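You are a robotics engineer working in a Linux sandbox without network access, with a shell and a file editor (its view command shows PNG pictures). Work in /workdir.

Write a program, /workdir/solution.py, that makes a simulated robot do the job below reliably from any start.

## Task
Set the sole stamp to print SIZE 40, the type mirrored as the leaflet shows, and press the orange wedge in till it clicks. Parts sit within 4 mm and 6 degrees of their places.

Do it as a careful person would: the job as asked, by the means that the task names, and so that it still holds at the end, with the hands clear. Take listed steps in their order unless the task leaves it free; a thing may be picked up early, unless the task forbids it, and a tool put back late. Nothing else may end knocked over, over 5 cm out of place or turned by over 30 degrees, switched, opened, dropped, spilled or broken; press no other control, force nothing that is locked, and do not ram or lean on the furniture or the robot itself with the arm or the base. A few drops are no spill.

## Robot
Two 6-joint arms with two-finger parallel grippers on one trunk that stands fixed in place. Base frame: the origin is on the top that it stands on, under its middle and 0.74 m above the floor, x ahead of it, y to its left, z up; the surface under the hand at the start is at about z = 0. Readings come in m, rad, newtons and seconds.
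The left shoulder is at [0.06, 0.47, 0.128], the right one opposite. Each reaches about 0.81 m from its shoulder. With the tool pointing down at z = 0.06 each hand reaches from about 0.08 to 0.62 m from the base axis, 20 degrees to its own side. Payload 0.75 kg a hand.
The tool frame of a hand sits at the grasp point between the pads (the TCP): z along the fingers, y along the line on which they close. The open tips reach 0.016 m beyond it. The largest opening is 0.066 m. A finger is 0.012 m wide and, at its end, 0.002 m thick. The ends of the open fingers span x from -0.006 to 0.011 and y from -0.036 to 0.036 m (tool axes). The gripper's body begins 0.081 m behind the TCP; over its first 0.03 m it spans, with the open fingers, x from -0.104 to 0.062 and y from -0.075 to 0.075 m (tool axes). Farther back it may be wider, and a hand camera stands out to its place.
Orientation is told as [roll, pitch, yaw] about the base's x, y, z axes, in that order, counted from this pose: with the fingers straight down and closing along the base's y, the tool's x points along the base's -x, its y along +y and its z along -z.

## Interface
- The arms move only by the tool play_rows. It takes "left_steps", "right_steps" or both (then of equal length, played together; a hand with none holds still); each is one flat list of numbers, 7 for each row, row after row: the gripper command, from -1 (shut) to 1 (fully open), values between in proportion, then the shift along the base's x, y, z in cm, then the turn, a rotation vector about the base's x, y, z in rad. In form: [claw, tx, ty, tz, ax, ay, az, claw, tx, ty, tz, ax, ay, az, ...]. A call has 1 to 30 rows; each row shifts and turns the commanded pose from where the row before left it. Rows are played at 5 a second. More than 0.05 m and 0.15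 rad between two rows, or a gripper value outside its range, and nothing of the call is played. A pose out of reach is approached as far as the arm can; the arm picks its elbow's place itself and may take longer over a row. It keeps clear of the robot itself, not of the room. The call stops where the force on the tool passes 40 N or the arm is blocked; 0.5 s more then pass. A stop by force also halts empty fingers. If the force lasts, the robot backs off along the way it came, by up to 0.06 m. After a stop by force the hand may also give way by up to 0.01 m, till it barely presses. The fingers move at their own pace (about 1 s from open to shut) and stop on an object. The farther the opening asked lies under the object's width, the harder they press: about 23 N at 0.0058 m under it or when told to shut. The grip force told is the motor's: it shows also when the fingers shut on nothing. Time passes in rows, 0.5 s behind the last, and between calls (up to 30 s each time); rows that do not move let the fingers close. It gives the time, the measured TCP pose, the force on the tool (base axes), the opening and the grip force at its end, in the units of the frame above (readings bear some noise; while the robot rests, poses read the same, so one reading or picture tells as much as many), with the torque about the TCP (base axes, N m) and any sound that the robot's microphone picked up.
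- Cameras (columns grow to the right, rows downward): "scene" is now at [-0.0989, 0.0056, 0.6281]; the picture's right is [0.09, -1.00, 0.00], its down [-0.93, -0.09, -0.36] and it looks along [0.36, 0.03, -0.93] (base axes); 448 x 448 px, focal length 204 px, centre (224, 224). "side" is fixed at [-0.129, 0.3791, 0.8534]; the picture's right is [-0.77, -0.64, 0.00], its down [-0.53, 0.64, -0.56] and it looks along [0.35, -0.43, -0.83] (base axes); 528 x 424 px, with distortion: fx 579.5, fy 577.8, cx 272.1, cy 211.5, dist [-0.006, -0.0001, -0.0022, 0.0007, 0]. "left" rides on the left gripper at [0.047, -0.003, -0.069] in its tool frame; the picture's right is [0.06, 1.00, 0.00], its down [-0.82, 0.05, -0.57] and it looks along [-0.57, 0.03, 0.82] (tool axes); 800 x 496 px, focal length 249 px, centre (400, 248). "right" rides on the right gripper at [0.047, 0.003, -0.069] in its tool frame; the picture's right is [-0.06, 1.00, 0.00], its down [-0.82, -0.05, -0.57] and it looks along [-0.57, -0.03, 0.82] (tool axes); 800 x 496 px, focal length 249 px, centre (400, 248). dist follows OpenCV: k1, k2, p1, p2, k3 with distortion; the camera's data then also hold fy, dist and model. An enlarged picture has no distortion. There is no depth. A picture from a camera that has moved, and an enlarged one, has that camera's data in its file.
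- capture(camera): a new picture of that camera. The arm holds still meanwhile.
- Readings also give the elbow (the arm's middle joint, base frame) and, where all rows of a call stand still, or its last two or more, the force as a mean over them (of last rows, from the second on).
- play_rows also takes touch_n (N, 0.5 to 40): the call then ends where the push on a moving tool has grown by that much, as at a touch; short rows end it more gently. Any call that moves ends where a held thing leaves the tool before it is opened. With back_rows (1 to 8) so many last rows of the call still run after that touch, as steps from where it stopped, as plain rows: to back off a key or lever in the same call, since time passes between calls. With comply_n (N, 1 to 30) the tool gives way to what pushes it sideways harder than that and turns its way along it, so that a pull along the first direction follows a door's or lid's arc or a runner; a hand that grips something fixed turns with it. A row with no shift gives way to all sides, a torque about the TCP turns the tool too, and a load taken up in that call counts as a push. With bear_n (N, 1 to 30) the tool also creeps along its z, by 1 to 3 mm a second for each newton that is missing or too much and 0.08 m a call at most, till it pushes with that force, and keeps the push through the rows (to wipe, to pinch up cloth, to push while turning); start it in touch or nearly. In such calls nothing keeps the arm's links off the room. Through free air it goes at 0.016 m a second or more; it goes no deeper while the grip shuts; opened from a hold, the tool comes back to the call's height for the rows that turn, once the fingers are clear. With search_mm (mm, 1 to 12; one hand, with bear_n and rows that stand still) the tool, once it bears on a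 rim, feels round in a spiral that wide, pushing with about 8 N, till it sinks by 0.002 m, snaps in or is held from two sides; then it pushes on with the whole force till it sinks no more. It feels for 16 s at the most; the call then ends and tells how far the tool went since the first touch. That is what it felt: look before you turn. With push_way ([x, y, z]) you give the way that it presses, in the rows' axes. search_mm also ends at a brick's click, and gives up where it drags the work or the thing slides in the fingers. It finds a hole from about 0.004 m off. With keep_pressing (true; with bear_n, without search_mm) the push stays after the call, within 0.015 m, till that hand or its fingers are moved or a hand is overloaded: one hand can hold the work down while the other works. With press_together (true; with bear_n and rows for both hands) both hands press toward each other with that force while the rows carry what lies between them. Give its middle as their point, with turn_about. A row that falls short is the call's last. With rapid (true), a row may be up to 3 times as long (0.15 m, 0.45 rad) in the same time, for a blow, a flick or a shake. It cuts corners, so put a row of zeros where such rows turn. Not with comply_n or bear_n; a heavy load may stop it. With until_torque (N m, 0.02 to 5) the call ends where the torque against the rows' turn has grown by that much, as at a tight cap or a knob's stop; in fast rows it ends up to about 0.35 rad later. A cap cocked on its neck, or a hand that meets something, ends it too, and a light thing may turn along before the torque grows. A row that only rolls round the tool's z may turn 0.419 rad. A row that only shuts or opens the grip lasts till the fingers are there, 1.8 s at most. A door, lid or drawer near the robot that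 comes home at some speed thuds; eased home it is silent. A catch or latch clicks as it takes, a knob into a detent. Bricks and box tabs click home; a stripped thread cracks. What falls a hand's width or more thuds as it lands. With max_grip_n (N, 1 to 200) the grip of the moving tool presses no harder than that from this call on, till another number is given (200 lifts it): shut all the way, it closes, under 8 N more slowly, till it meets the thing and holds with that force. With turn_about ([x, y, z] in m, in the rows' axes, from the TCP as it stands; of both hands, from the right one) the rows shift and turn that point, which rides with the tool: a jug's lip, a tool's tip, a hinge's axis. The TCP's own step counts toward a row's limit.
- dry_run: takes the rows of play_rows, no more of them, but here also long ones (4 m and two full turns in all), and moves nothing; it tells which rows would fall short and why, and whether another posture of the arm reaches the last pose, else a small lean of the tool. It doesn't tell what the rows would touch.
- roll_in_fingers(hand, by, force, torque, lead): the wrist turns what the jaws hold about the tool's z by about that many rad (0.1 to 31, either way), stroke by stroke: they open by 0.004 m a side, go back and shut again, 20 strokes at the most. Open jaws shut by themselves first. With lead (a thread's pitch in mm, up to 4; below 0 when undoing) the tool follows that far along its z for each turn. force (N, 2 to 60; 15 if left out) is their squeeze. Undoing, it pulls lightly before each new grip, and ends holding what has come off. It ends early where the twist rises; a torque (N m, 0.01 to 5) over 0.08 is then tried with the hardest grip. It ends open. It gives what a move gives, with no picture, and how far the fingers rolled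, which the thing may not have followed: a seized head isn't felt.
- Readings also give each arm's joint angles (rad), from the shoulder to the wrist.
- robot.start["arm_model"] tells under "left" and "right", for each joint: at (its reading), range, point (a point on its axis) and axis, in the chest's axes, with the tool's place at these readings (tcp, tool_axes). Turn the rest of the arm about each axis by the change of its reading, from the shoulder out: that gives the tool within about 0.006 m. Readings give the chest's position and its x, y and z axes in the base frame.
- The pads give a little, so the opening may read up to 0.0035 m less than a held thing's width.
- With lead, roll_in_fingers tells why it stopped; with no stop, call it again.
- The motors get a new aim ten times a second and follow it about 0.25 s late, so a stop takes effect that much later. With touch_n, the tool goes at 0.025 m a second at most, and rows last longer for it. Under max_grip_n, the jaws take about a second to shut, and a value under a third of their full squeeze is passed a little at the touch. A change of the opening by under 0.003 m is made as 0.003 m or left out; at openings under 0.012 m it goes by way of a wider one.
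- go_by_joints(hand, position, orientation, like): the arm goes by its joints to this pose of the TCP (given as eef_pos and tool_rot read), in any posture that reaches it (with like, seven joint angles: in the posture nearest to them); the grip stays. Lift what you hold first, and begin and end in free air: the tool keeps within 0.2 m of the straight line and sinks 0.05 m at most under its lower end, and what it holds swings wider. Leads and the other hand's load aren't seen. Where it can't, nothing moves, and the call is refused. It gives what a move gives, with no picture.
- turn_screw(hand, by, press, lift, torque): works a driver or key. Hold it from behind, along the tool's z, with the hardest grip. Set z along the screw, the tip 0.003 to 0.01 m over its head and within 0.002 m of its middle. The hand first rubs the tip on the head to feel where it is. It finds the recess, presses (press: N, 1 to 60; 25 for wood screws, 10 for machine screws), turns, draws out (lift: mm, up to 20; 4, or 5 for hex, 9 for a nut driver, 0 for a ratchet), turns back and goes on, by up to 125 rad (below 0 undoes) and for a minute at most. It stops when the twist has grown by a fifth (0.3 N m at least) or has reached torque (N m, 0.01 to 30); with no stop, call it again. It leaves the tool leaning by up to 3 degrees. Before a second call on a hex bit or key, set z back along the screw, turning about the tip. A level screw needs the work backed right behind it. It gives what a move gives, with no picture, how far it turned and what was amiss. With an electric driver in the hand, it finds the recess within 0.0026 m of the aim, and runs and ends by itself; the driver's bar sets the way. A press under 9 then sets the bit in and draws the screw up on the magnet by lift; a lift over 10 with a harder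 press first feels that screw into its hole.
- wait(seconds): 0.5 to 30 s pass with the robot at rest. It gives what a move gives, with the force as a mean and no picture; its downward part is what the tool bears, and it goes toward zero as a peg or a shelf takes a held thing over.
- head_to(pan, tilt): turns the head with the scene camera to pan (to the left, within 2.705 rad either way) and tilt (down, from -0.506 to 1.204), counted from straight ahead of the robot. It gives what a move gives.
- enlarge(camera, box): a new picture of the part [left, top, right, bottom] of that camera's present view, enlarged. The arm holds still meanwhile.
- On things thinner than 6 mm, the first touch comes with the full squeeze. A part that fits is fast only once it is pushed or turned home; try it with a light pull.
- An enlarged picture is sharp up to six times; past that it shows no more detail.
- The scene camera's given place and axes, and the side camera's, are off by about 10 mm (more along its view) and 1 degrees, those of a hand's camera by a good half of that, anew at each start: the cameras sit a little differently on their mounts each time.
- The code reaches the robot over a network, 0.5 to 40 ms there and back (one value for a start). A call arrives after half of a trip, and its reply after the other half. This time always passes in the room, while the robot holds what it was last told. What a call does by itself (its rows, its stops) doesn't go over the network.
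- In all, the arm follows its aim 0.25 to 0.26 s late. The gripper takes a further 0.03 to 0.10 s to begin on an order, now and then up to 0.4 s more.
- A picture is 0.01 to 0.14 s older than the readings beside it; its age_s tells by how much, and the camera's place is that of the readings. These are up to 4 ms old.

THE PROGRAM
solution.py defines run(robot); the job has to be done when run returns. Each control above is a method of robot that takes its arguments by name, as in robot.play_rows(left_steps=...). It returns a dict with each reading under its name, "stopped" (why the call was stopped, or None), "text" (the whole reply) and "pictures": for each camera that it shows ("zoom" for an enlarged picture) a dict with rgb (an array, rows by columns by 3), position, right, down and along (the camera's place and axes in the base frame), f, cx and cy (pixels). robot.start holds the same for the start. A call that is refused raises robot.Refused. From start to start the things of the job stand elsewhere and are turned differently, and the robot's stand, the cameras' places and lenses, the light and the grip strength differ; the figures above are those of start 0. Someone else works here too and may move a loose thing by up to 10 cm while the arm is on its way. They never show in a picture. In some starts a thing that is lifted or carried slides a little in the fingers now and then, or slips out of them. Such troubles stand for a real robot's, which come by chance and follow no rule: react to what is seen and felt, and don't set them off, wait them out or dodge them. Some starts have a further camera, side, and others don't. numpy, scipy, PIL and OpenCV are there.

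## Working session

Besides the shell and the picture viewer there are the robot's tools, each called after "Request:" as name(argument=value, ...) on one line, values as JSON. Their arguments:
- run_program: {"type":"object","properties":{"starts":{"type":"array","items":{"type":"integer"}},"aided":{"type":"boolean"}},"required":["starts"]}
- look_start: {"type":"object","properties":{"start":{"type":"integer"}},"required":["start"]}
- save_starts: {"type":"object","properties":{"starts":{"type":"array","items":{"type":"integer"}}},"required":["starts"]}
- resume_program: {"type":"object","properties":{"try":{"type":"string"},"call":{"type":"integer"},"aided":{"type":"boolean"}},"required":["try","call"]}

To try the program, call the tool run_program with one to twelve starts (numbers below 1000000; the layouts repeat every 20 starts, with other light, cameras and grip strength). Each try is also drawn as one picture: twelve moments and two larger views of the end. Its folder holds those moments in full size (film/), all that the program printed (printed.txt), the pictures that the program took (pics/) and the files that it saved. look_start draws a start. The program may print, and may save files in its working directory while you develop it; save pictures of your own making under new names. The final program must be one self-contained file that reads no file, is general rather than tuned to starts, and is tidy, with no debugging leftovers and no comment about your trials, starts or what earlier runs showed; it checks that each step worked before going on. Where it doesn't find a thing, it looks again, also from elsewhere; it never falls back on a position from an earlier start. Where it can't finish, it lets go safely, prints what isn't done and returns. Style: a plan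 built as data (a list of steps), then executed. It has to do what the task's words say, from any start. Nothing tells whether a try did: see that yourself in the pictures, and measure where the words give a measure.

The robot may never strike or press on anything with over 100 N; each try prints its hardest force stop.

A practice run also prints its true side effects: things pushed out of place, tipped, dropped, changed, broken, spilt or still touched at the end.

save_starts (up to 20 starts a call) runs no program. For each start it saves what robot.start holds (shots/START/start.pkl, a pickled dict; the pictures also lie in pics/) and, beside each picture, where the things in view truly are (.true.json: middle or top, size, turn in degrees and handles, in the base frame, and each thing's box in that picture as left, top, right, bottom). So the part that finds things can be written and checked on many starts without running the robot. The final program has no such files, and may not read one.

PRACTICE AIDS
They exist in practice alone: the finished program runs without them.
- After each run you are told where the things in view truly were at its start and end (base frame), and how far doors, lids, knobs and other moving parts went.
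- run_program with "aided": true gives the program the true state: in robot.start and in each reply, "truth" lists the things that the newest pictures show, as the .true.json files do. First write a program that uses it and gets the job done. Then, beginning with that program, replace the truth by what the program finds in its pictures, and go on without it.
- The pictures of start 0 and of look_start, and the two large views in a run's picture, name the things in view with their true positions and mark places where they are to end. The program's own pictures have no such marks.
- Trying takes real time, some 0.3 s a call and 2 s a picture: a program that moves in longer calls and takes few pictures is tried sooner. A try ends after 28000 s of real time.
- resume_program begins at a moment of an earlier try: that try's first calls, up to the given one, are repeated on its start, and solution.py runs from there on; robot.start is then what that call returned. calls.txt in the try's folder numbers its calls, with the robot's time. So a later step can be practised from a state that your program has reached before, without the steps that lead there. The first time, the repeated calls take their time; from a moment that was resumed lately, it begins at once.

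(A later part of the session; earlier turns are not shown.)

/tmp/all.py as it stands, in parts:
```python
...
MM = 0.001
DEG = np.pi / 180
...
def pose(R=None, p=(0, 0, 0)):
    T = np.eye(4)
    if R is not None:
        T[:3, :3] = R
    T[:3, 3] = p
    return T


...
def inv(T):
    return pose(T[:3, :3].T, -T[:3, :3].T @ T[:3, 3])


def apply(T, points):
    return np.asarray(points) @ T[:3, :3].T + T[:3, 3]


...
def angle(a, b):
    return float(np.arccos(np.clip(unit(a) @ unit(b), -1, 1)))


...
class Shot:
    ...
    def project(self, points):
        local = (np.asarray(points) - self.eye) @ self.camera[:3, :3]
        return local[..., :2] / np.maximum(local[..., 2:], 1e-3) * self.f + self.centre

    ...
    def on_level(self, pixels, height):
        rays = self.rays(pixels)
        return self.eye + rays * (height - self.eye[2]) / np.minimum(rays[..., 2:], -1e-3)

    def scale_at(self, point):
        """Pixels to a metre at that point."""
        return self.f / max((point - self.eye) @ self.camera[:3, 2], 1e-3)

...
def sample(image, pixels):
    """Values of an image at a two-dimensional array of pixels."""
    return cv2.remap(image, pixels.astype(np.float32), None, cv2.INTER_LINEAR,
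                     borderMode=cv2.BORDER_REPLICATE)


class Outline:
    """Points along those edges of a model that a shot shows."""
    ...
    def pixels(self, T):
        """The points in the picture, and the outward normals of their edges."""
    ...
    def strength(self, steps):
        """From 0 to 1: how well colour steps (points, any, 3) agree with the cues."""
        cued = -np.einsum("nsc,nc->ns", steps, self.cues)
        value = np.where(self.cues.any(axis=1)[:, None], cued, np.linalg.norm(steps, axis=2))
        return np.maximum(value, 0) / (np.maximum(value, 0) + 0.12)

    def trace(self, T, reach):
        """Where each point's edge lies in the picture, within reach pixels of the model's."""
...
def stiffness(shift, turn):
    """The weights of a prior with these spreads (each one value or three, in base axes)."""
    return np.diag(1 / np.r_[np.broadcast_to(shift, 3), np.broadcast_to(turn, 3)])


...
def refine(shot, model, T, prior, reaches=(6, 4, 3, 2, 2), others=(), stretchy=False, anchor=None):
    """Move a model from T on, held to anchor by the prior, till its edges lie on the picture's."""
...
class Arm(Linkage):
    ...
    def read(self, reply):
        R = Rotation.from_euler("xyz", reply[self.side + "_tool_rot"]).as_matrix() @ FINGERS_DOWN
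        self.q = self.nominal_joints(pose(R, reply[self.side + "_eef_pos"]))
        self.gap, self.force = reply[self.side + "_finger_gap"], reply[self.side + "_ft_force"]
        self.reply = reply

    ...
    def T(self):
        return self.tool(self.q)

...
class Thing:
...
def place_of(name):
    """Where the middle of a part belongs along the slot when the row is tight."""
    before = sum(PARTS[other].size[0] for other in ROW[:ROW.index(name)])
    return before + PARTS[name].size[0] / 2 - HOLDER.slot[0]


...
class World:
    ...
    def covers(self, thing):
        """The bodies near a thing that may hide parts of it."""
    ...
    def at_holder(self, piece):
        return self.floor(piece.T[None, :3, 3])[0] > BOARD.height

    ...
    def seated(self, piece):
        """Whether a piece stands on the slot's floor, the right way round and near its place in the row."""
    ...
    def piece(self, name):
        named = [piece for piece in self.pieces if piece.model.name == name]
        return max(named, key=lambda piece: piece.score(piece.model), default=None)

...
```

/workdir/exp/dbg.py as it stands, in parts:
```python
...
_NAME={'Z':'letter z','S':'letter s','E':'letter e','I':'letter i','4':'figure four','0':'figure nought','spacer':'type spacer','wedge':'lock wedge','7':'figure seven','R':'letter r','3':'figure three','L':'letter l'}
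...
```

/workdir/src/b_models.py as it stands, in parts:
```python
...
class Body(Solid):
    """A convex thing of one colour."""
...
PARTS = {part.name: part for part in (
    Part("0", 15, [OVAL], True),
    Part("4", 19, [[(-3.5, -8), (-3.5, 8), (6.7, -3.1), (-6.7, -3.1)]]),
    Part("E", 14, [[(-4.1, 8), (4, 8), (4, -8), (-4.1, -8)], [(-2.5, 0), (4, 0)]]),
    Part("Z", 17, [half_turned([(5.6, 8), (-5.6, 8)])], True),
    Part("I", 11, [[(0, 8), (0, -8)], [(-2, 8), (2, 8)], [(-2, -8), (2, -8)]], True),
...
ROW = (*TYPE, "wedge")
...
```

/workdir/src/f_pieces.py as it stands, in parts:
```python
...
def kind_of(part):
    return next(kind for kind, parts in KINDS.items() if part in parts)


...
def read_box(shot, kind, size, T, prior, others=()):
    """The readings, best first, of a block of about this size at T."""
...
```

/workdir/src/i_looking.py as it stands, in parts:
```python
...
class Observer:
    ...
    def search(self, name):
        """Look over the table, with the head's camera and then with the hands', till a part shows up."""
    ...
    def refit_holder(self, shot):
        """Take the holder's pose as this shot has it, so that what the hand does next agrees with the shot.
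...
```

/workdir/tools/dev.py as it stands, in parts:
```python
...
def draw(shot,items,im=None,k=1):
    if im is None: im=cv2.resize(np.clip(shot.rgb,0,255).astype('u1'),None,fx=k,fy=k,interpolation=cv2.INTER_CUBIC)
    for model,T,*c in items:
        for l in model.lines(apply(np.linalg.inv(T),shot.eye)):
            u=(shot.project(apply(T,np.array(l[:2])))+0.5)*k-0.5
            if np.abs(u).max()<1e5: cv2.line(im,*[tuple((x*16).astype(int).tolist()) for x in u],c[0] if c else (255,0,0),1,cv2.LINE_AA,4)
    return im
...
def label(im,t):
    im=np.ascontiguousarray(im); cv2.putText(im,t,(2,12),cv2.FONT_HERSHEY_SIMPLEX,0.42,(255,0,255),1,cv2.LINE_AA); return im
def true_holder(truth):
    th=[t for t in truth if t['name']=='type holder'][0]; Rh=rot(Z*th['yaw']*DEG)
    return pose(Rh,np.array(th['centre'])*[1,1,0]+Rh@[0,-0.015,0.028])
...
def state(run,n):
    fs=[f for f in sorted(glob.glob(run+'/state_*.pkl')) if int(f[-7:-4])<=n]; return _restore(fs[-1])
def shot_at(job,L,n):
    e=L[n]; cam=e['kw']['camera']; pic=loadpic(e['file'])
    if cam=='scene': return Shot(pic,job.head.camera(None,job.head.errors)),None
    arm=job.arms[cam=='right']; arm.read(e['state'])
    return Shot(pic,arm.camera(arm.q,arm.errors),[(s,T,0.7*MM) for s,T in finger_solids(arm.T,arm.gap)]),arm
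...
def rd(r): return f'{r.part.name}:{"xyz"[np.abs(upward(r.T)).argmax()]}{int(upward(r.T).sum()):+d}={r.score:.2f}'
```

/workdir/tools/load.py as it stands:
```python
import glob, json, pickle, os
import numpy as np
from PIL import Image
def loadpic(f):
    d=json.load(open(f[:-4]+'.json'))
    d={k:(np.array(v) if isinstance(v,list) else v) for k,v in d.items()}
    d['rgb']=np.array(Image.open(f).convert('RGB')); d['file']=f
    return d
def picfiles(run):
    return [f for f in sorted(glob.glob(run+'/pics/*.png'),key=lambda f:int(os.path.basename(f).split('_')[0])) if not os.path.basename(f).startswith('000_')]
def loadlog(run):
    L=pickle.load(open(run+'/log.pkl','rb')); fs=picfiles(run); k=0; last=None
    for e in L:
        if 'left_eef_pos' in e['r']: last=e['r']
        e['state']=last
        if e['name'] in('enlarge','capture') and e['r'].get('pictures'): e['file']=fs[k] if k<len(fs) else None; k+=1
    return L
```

View /tmp/a.png

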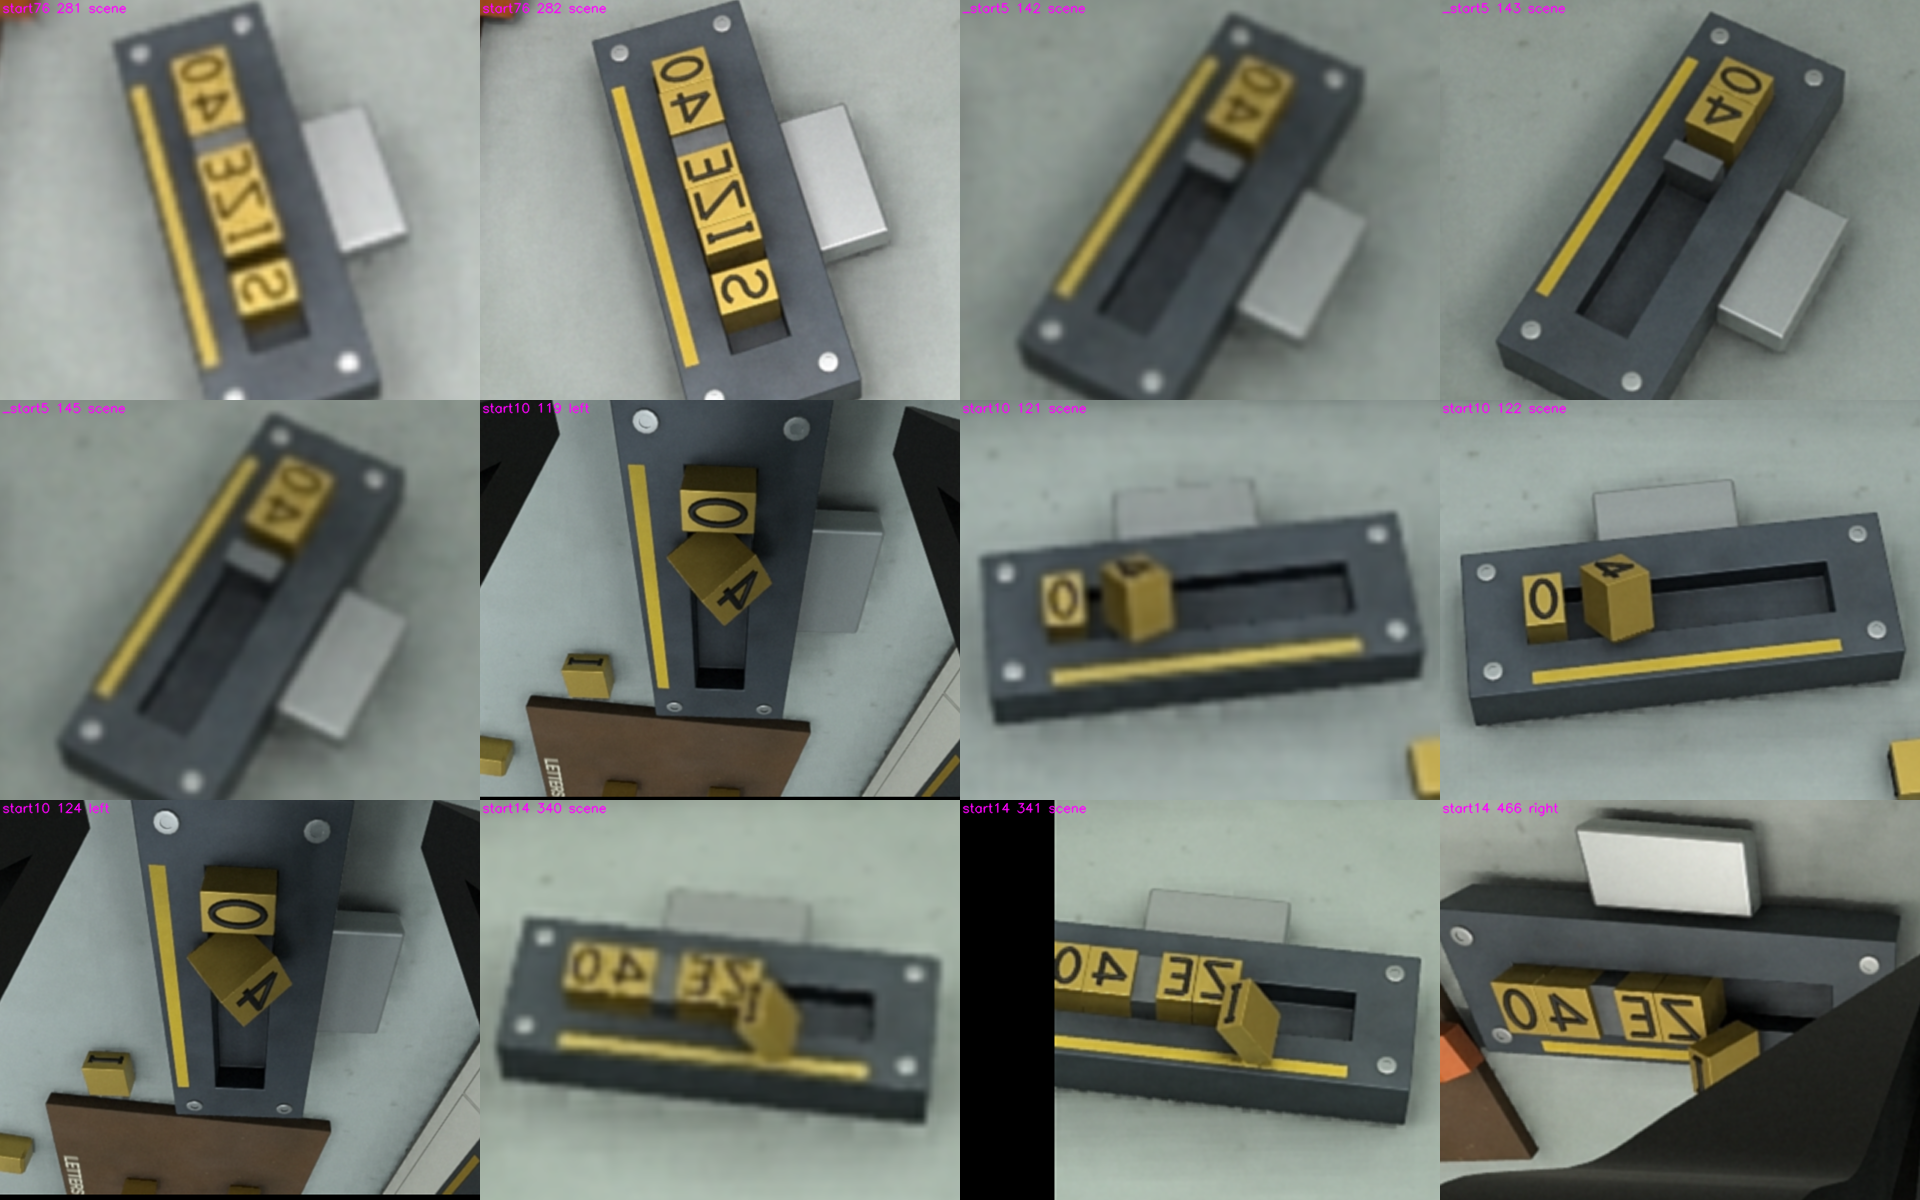

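```bash
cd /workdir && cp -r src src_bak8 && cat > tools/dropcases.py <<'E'
# collects hand-camera shots in which a dropped piece lies unseated on the holder -> data/drops.pkl (run, call, part name)
exec(open('/workdir/tools/dev.py').read())
import pickle
cases=[]
for run in sorted(glob.glob('runs/026_*')):
    L=loadlog(run); last=None
    for n,e in enumerate(L):
        if not e.get('file') or e['kw'].get('camera')=='scene' or n<50: continue
        tr=e['r'].get('truth') or []
        if not any(t['name']=='type holder' for t in tr): continue
        H=true_holder(tr)
        for nm in ROW:
            t=[t for t in tr if t['name'].startswith(_NAME[nm])]
            if not t: continue
            t=t[0]; p=apply(inv(H),t['centre'])
            if abs(p[0])<0.085 and abs(p[1])<0.035 and p[2]<0.025 and (t['tilt']>5 or abs(p[0]-place_of(nm))>0.005 or p[2]>0.008):
                side=e['kw']['camera']; s=e['state']
                if s['left_grip_force']>5 or s['right_grip_force']>5: continue
                key=(run,nm,tuple(np.round(p/MM/2)),side,tuple(np.round(np.array(s[side+'_eef_pos'])/0.01)))
                if key in [c[0] for c in cases]: continue
                cases.append((key,run,n,nm,t))
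for c in cases: print(c[1],c[2],c[3],c[0][2],c[4]['tilt'])
pickle.dump([c[1:] for c in cases],open('data/drops.pkl','wb'))
E
python3 tools/dropcases.py | sed 's/np.float64//g'
```

```text
Traceback (most recent call last):
  File "/workdir/tools/dropcases.py", line 13, in <module>
    t=[t for t in tr if t['name'].startswith(_NAME[nm])]
                                             ^^^^^
NameError: name '_NAME' is not defined
```

```bash
cd /workdir && cat >> tools/dev.py <<'E'
_NAME={'Z':'letter z','S':'letter s','E':'letter e','I':'letter i','4':'figure four','0':'figure nought','spacer':'type spacer','wedge':'lock wedge','7':'figure seven','R':'letter r','3':'figure three','L':'letter l'}
E
python3 tools/dropcases.py | sed 's/np.float64//g'
```

```text
runs/026_start10 83 4 ((-13.0), (-0.0), (4.0)) 36
runs/026_start10 89 4 ((-13.0), (-0.0), (4.0)) 36
runs/026_start10 95 4 ((-13.0), (-0.0), (4.0)) 36
runs/026_start10 107 4 ((-13.0), (-0.0), (4.0)) 36
runs/026_start10 113 4 ((-13.0), (-0.0), (4.0)) 36
runs/026_start10 129 4 ((-13.0), (-0.0), (4.0)) 36
runs/026_start14 61 0 ((-22.0), (1.0), (3.0)) 43
runs/026_start14 66 0 ((-22.0), (1.0), (3.0)) 43
runs/026_start14 69 0 ((-22.0), (1.0), (3.0)) 43
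runs/026_start14 77 0 ((-22.0), (1.0), (3.0)) 43
runs/026_start14 79 0 ((-22.0), (1.0), (3.0)) 43
runs/026_start14 469 I ((11.0), (-9.0), (6.0)) 30
runs/026_start14 489 I ((11.0), (-9.0), (6.0)) 30
runs/026_start14 492 I ((11.0), (-9.0), (6.0)) 30
runs/026_start14 495 I ((11.0), (-9.0), (6.0)) 30
runs/026_start14 498 I ((11.0), (-9.0), (6.0)) 30
runs/026_start14 502 I ((11.0), (-9.0), (6.0)) 30
runs/026_start14 505 I ((11.0), (-9.0), (6.0)) 30
runs/026_start14 508 I ((11.0), (-9.0), (6.0)) 30
runs/026_start14 510 I ((11.0), (-9.0), (6.0)) 30
runs/026_start14 514 I ((11.0), (-9.0), (6.0)) 30
runs/026_start14 554 I ((11.0), (-9.0), (6.0)) 30
runs/026_start14 557 I ((11.0), (-9.0), (6.0)) 30
runs/026_start14 561 I ((11.0), (-9.0), (6.0)) 30
runs/026_start14 564 I ((11.0), (-9.0), (6.0)) 30
runs/026_start14 567 I ((11.0), (-9.0), (6.0)) 30
runs/026_start14 570 I ((11.0), (-9.0), (6.0)) 30
runs/026_start14 574 I ((11.0), (-9.0), (6.0)) 30
runs/026_start14 577 I ((11.0), (-9.0), (6.0)) 30
runs/026_start14 580 I ((11.0), (-9.0), (6.0)) 30
runs/026_start14 583 I ((11.0), (-9.0), (6.0)) 30
runs/026_start14 587 I ((11.0), (-9.0), (6.0)) 30
runs/026_start14 590 I ((11.0), (-9.0), (6.0)) 30
runs/026_start14 593 I ((11.0), (-9.0), (6.0)) 30
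runs/026_start14 597 I ((11.0), (-9.0), (6.0)) 30
runs/026_start14 601 I ((11.0), (-9.0), (6.0)) 30
runs/026_start14 604 I ((11.0), (-9.0), (6.0)) 30
runs/026_start14 607 I ((11.0), (-9.0), (6.0)) 30
runs/026_start14 610 I ((11.0), (-9.0), (6.0)) 30
runs/026_start14 630 I ((11.0), (-9.0), (6.0)) 30
runs/026_start14 643 I ((11.0), (-9.0), (6.0)) 30
runs/026_start14 649 I ((11.0), (-9.0), (6.0)) 30
runs/026_start14 673 I ((11.0), (-9.0), (6.0)) 30
runs/026_start14 689 I ((11.0), (-9.0), (6.0)) 30
runs/026_start14 702 I ((11.0), (-9.0), (6.0)) 30
runs/026_start14 709 I ((11.0), (-9.0), (6.0)) 30
runs/026_start14 745 I ((11.0), (-9.0), (6.0)) 30
runs/026_start14 768 I ((11.0), (-9.0), (6.0)) 30
runs/026_start14 784 I ((11.0), (-9.0), (6.0)) 30
runs/026_start14 804 I ((11.0), (-9.0), (6.0)) 30
runs/026_start14 899 I ((11.0), (-9.0), (6.0)) 30
runs/026_start14 912 I ((11.0), (-9.0), (6.0)) 30
runs/026_start14 955 I ((11.0), (-9.0), (6.0)) 30
runs/026_start14 968 I ((11.0), (-9.0), (6.0)) 30
runs/026_start14 990 I ((11.0), (-9.0), (6.0)) 30
runs/026_start14 1021 I ((11.0), (-9.0), (6.0)) 30
runs/026_start14 1027 I ((11.0), (-9.0), (6.0)) 30
runs/026_start14 1076 I ((11.0), (-9.0), (6.0)) 30
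runs/026_start14 1098 I ((11.0), (-9.0), (6.0)) 30
runs/026_start14 1116 I ((11.0), (-9.0), (6.0)) 30
runs/026_start14 1161 I ((11.0), (-9.0), (6.0)) 30
runs/026_start14 1190 I ((11.0), (-9.0), (6.0)) 30
runs/026_start2 81 4 ((-16.0), (7.0), (5.0)) 90
runs/026_start5 66 0 ((-18.0), (0.0), (1.0)) 0
runs/026_start76 63 0 ((-24.0), (-7.0), (6.0)) 0
```

```bash
cd /workdir && cat > tools/tumtest.py <<'E'
exec(open('/workdir/tools/dev.py').read())
import time
CASES=[(10,83,'4'),(10,89,'4'),(10,95,'4'),(10,129,'4'),(14,61,'0'),(14,66,'0'),(14,69,'0'),(14,469,'I'),(14,514,'I'),(14,649,'I'),(19,160,'E'),(19,162,'E'),(19,164,'E'),(19,173,'E'),(19,210,'E'),(5,633,'spacer'),(5,1127,'spacer'),(2,81,'4'),(76,63,'0'),(76,289,'S')]
_logs={}
def case(s,n,nm):
    run=f'runs/026_start{s}'; L=_logs.setdefault(run,None) or loadlog(run); _logs[run]=L
    job=state(run,n-1); shot,arm=shot_at(job,L,n)
    t=next(t for e in L[n::-1] for t in (e['r'].get('truth') or []) if t['name'].startswith(_NAME[nm]))
    th=next([t] for e in L[n::-1] for t in (e['r'].get('truth') or []) if t['name']=='type holder')
    w=job.world
    w.pieces=[p for p in w.pieces if w.seated(p) and p.model.name!=nm or not w.at_holder(p)]
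    job.refit_holder(shot)
    point=apply(w.holder.T@inv(true_holder(th)),t['centre'])
    return job,shot,point,t
def crop(shot,point,items,text):
    im=draw(shot,items); c=shot.project(point); h=0.035*shot.scale_at(point)
    M=np.array([[150/h,0,150-150/h*c[0]],[0,150/h,150-150/h*c[1]]])
    return label(cv2.warpAffine(im,M,(300,300),flags=cv2.INTER_CUBIC),text)
E
cat > /tmp/t.py <<'E'
exec(open('/workdir/tools/tumtest.py').read())
def sweep2(shot, model, T, radius, others, blurred, cell):
    outline = Outline(shot, model, T, others, count=60)
    if len(outline.points) < 12: return 0,T
    at, normals = outline.pixels(T)
    span = radius * shot.scale_at(T[:3, 3])
    ticks = np.arange(-np.ceil(span / cell), np.ceil(span / cell) + 1) * cell
    shifts = np.stack(np.meshgrid(ticks, ticks), axis=-1).reshape(-1, 2)
    grid = at[:, None] + shifts[None]; step = cell * normals[:, None]
    score = (outline.strength(sample(blurred, grid + step) - sample(blurred, grid - step))**2).mean(axis=0)
    k=score.argmax()
    return score[k], pose(T[:3,:3], shot.on_level(shot.project(T[:3,3])+shifts[k],T[2,3]))
R=Rotation.random(500,random_state=1).as_matrix()
rng=np.random.default_rng(0); ims=[]
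for s,n,nm in CASES:
    job,shot,point,t=case(s,n,nm); part=PARTS[nm]; t0=time.time()
    start=shot.on_level(shot.project(point+rng.normal(0,3*MM,3)),0.035)
    others=job.world.covers(Thing(part,pose(p=start)))
    blank=Body(part.solids[0].corners,part.cue)
    cell=1.3*MM*shot.scale_at(start); blurred=cv2.GaussianBlur(shot.log,(0,0),0.6*cell)
    found=sorted((sweep2(shot,blank,pose(r,start),10*MM,others,blurred,cell) for r in R),key=lambda f:-f[0])
    t1=time.time(); prior=stiffness((0.02,0.02,8*MM),20*DEG); step=3*MM*shot.scale_at(start)
    fits=[refine(shot,blank,T,prior,(step,step,0.6*step,0.4*step,2),others) for _,T in found[:30]]
    order=np.argsort([-f.support for f in fits])
    rs=sorted([r for k in order[:3] for r in read_box(shot,kind_of(part),part.size,fits[k].T,prior,others)],key=lambda r:-r.score)
    b=rs[0]
    print(s,n,nm,'ranks',order[:3],[round(fits[k].support,2) for k in order[:3]],[rd(r) for r in rs[:3]],'err',(b.T[:3,3]-point)/MM,'tilt %.0f/%s'%(angle(b.T[:3,2],Z)/DEG,t['tilt']),'%.1f %.1f'%(t1-t0,time.time()-t1))
    ims.append(crop(shot,point,[(b.part,b.T)],f'{s} {n} {rd(b)}'))
grid(ims,5)
E
python3 /tmp/t.py
```

```text
10 83 4 ranks [ 8 18  2] [0.89, 0.88, 0.85] ['4:z+1=0.71', '3:z-1=0.63', '3:z-1=0.63'] err [-0.24  0.11  0.75] tilt 35/36 2.9 4.0
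10 89 4 ranks [ 5 23  0] [0.52, 0.5, 0.5] ['3:x+1=0.22', '3:x-1=0.22', '4:x-1=0.16'] err [ 0.17  9.71 -3.14] tilt 77/36 3.0 4.0
10 95 4 ranks [25  0  5] [0.57, 0.53, 0.51] ['4:z+1=0.31', '3:x+1=0.24', '3:x-1=0.24'] err [-0.07  1.97 -0.79] tilt 34/36 3.3 3.9
10 129 4 ranks [5 4 0] [0.53, 0.52, 0.51] ['4:z-1=0.18', '4:z-1=0.18', '3:z-1=0.11'] err [0.35 0.32 1.42] tilt 149/36 3.1 4.0
14 61 0 ranks [23 21 17] [0.81, 0.8, 0.72] ['0:z+1=0.78', 'Z:z-1=0.34', '0:z-1=0.32'] err [ 0.45 -0.4  -0.43] tilt 41/43 2.9 3.3
14 66 0 ranks [ 1 23  7] [0.95, 0.92, 0.92] ['0:z+1=0.86', '0:z+1=0.81', '0:z+1=0.81'] err [-1.35 -0.28  2.11] tilt 42/43 3.1 3.5
14 69 0 ranks [ 2 17 11] [0.84, 0.78, 0.77] ['0:z+1=0.87', '0:z+1=0.74', 'S:z+1=0.30'] err [ 0.07 -0.28 -0.25] tilt 42/43 2.8 3.8
14 469 I ranks [25 12 10] [0.58, 0.46, 0.46] ['L:z+1=0.27', 'E:z+1=0.19', 'L:x-1=0.16'] err [ 4.92  4.17 -7.5 ] tilt 44/30 3.2 3.1
14 514 I ranks [ 7  0 19] [0.67, 0.67, 0.59] ['I:z+1=0.71', 'I:z+1=0.71', '7:z+1=0.38'] err [-0.39 -0.72 -0.65] tilt 31/30 2.9 3.4
14 649 I ranks [10 21  1] [0.76, 0.75, 0.74] ['I:z+1=0.72', 'I:z+1=0.72', 'I:z+1=0.71'] err [0.37 0.28 0.12] tilt 30/30 3.2 2.7
19 160 E ranks [10  1  0] [0.84, 0.79, 0.75] ['7:z-1=0.49', '7:z-1=0.49', 'I:z-1=0.49'] err [-4.25 -4.93 13.42] tilt 155/47 3.1 3.1
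19 162 E ranks [ 3  1 22] [0.72, 0.71, 0.69] ['7:z-1=0.47', '7:z-1=0.47', 'I:z-1=0.45'] err [-0.66 -0.8   5.76] tilt 147/47 3.1 3.8
19 164 E ranks [2 1 8] [0.81, 0.73, 0.68] ['Z:x-1=0.70', 'S:x-1=0.67', '0:x-1=0.66'] err [ 3.5   6.21 -4.6 ] tilt 133/47 2.8 4.0
19 173 E ranks [23 16  3] [0.65, 0.62, 0.61] ['L:z+1=0.16', 'L:z+1=0.16', 'I:x+1=0.07'] err [-3.04 -3.97 11.42] tilt 23/47 3.5 4.4
19 210 E ranks [19 15  0] [0.8, 0.78, 0.77] ['I:z-1=0.39', 'I:z-1=0.36', '7:z-1=0.36'] err [3.93 5.48 1.75] tilt 157/47 3.6 3.8Traceback (most recent call last):
  File "/tmp/t.py", line 16, in <module>
    job,shot,point,t=case(s,n,nm); part=PARTS[nm]; t0=time.time()
                     ~~~~^^^^^^^^
  File "<string>", line 12, in case
  File "/workdir/src/i_looking.py", line 228, in refit_holder
    raise Trouble("the holder is not where it was")
Trouble: the holder is not where it was
```

View /tmp/a.png

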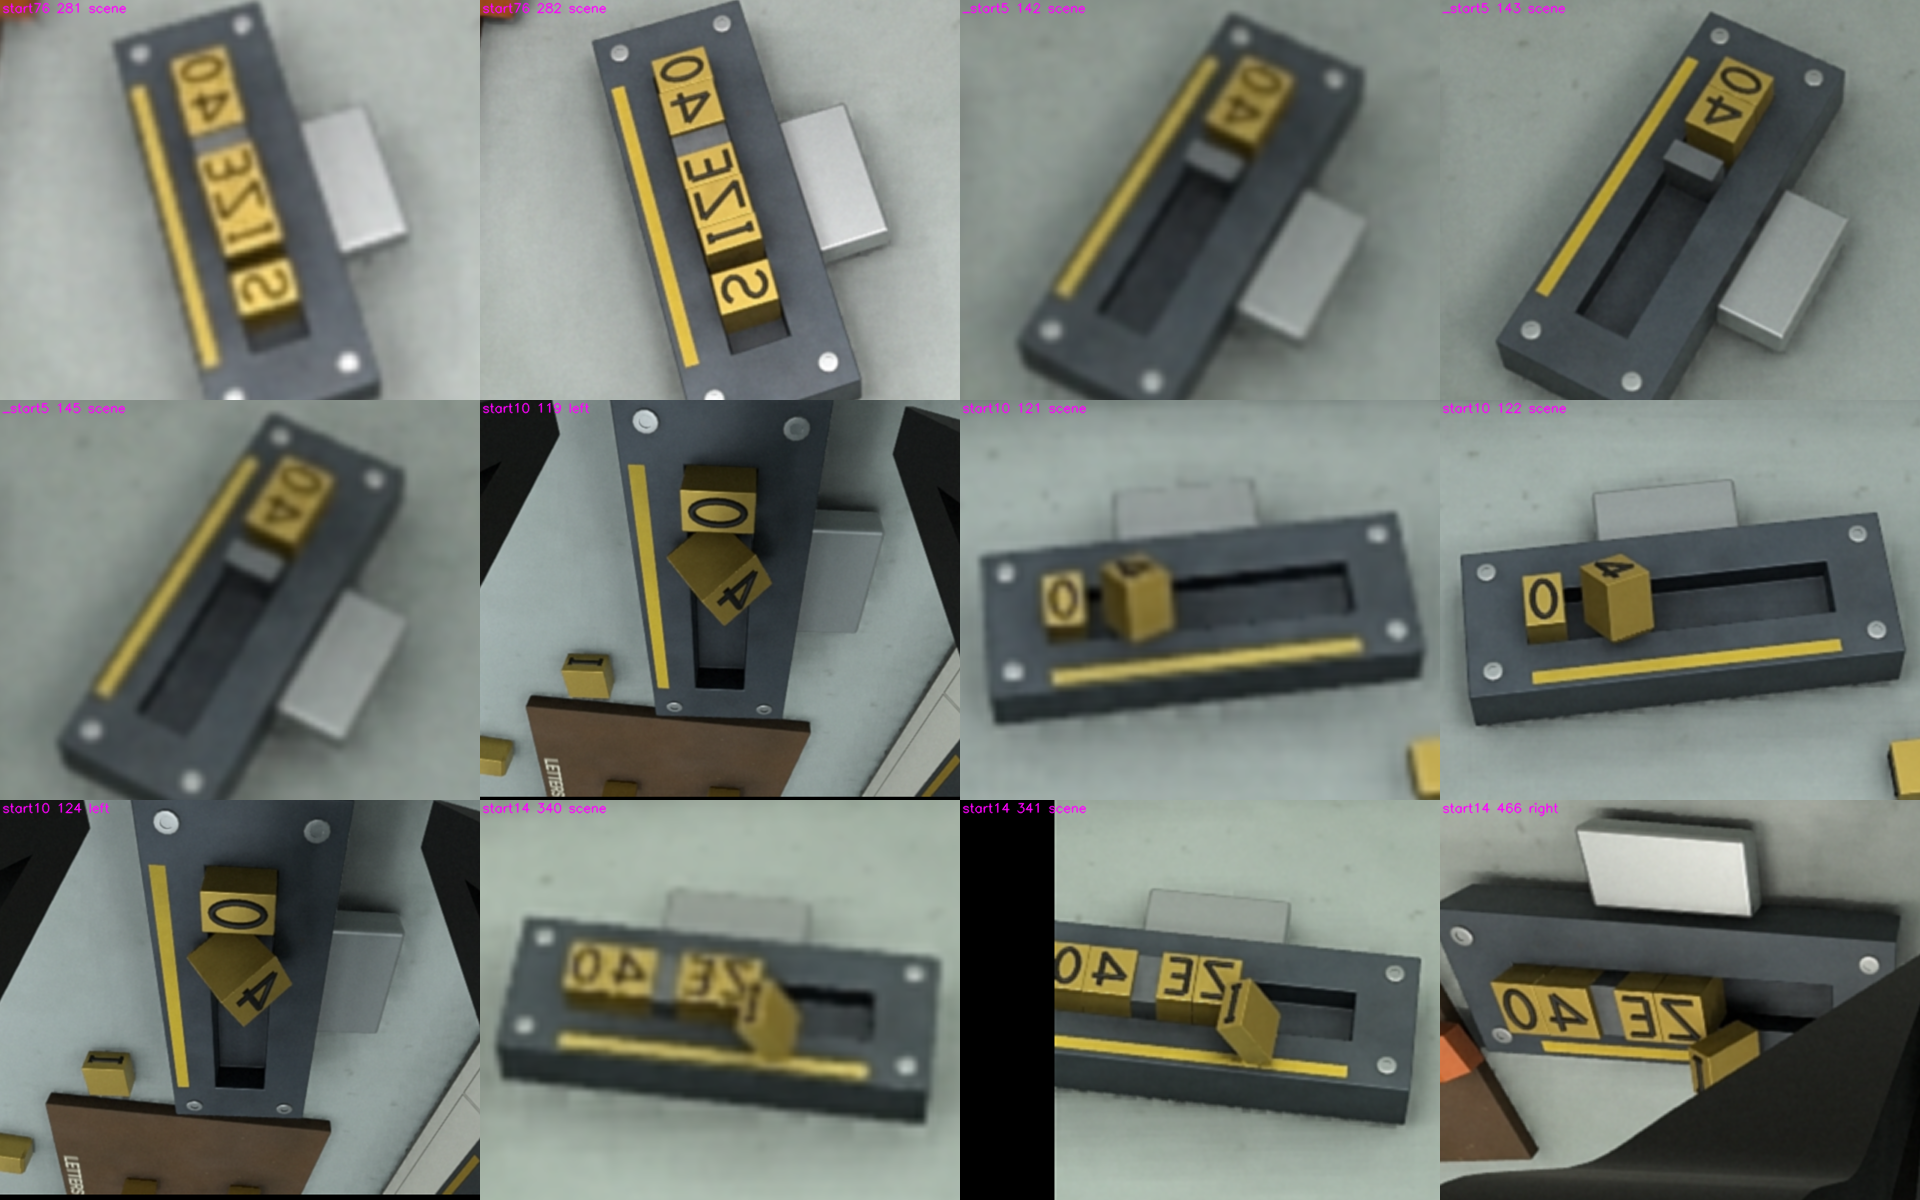

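```bash
cd /workdir && cat > /tmp/t.py <<'E'
exec(open('/workdir/tools/dev.py').read())
import re as _re
ims=[]
for run in sorted(glob.glob('runs/025_*'))[:8]:
    tr=open(run+'/trace.txt').read(); m=_re.search(r'\[(\d+)\] CHECK',tr)
    if not m: continue
    n0=int(m.group(1)); L=loadlog(run); n=next(k for k in range(n0+1,len(L)) if L[k].get('file'))
    job=state(run,n0); shot,arm=shot_at(job,L,n); job.refit_holder(shot); w=job.world
    sp=w.piece('spacer')
    def med(T,pts): return np.median(sample(shot.log,shot.project(apply(T,pts))[None])[0],axis=0)
    g=np.mgrid[-1:1:5j,-1:1:5j].reshape(2,-1).T
    s=med(sp.T,np.c_[g*(0.003,0.008),np.full(25,0.0115)])
    hs=[med(w.holder.T,np.c_[g*(0.008,0.003)+(x,y),np.zeros(25)]) for x in(-0.05,-0.02,0.02,0.05) for y in (-0.018,0.022)]
    hs=np.array(hs)
    print(run,'spacer lvl %.2f b-r %.3f'%(s.mean(),s[2]-s[0]),'holder lvl',hs.mean(axis=1),'b-r',(hs[:,2]-hs[:,0]))
    sm=cv2.GaussianBlur(shot.log,(0,0),3); br=sm[...,2]-sm[...,0]-np.median(hs[:,2]-hs[:,0])
    ims+= [np.clip(shot.rgb,0,255).astype('u1'),np.dstack([np.clip(128-br*900,0,255).astype('u1')]*3)]
grid(ims,4,size=(480,298))
E
python3 /tmp/t.py
```

```text
runs/025_start33 spacer lvl 4.71 b-r -0.001 holder lvl [4.69 4.82 4.48 4.4  4.42 4.39 4.24 4.54] b-r [0.01 0.09 0.06 0.08 0.03 0.07 0.05 0.1 ]
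runs/025_start51 spacer lvl 4.43 b-r 0.071 holder lvl [4.16 4.35 4.02 4.38 4.06 4.46 4.16 4.5 ] b-r [0.17 0.18 0.16 0.17 0.13 0.16 0.14 0.19]
runs/025_start71 spacer lvl 4.23 b-r 0.059 holder lvl [3.92 4.19 3.8  4.23 3.78 4.35 3.85 4.37] b-r [0.19 0.21 0.19 0.2  0.12 0.19 0.14 0.2 ]
runs/025_start73 spacer lvl 4.42 b-r 0.023 holder lvl [4.3  4.43 4.1  4.16 4.06 4.16 4.01 4.25] b-r [0.07 0.13 0.1  0.11 0.07 0.12 0.1  0.14]
runs/025_start74 spacer lvl 4.24 b-r 0.071 holder lvl [4.21 4.25 4.07 3.99 4.39 4.08 4.54 4.45] b-r [0.14 0.15 0.14 0.14 0.07 0.12 0.12 0.15]
runs/025_start78 spacer lvl 4.49 b-r -0.012 holder lvl [4.46 4.13 4.2  4.22 4.02 4.26 4.36 4.32] b-r [ 0.05  0.08  0.04  0.09 -0.05  0.06  0.06  0.09]
```

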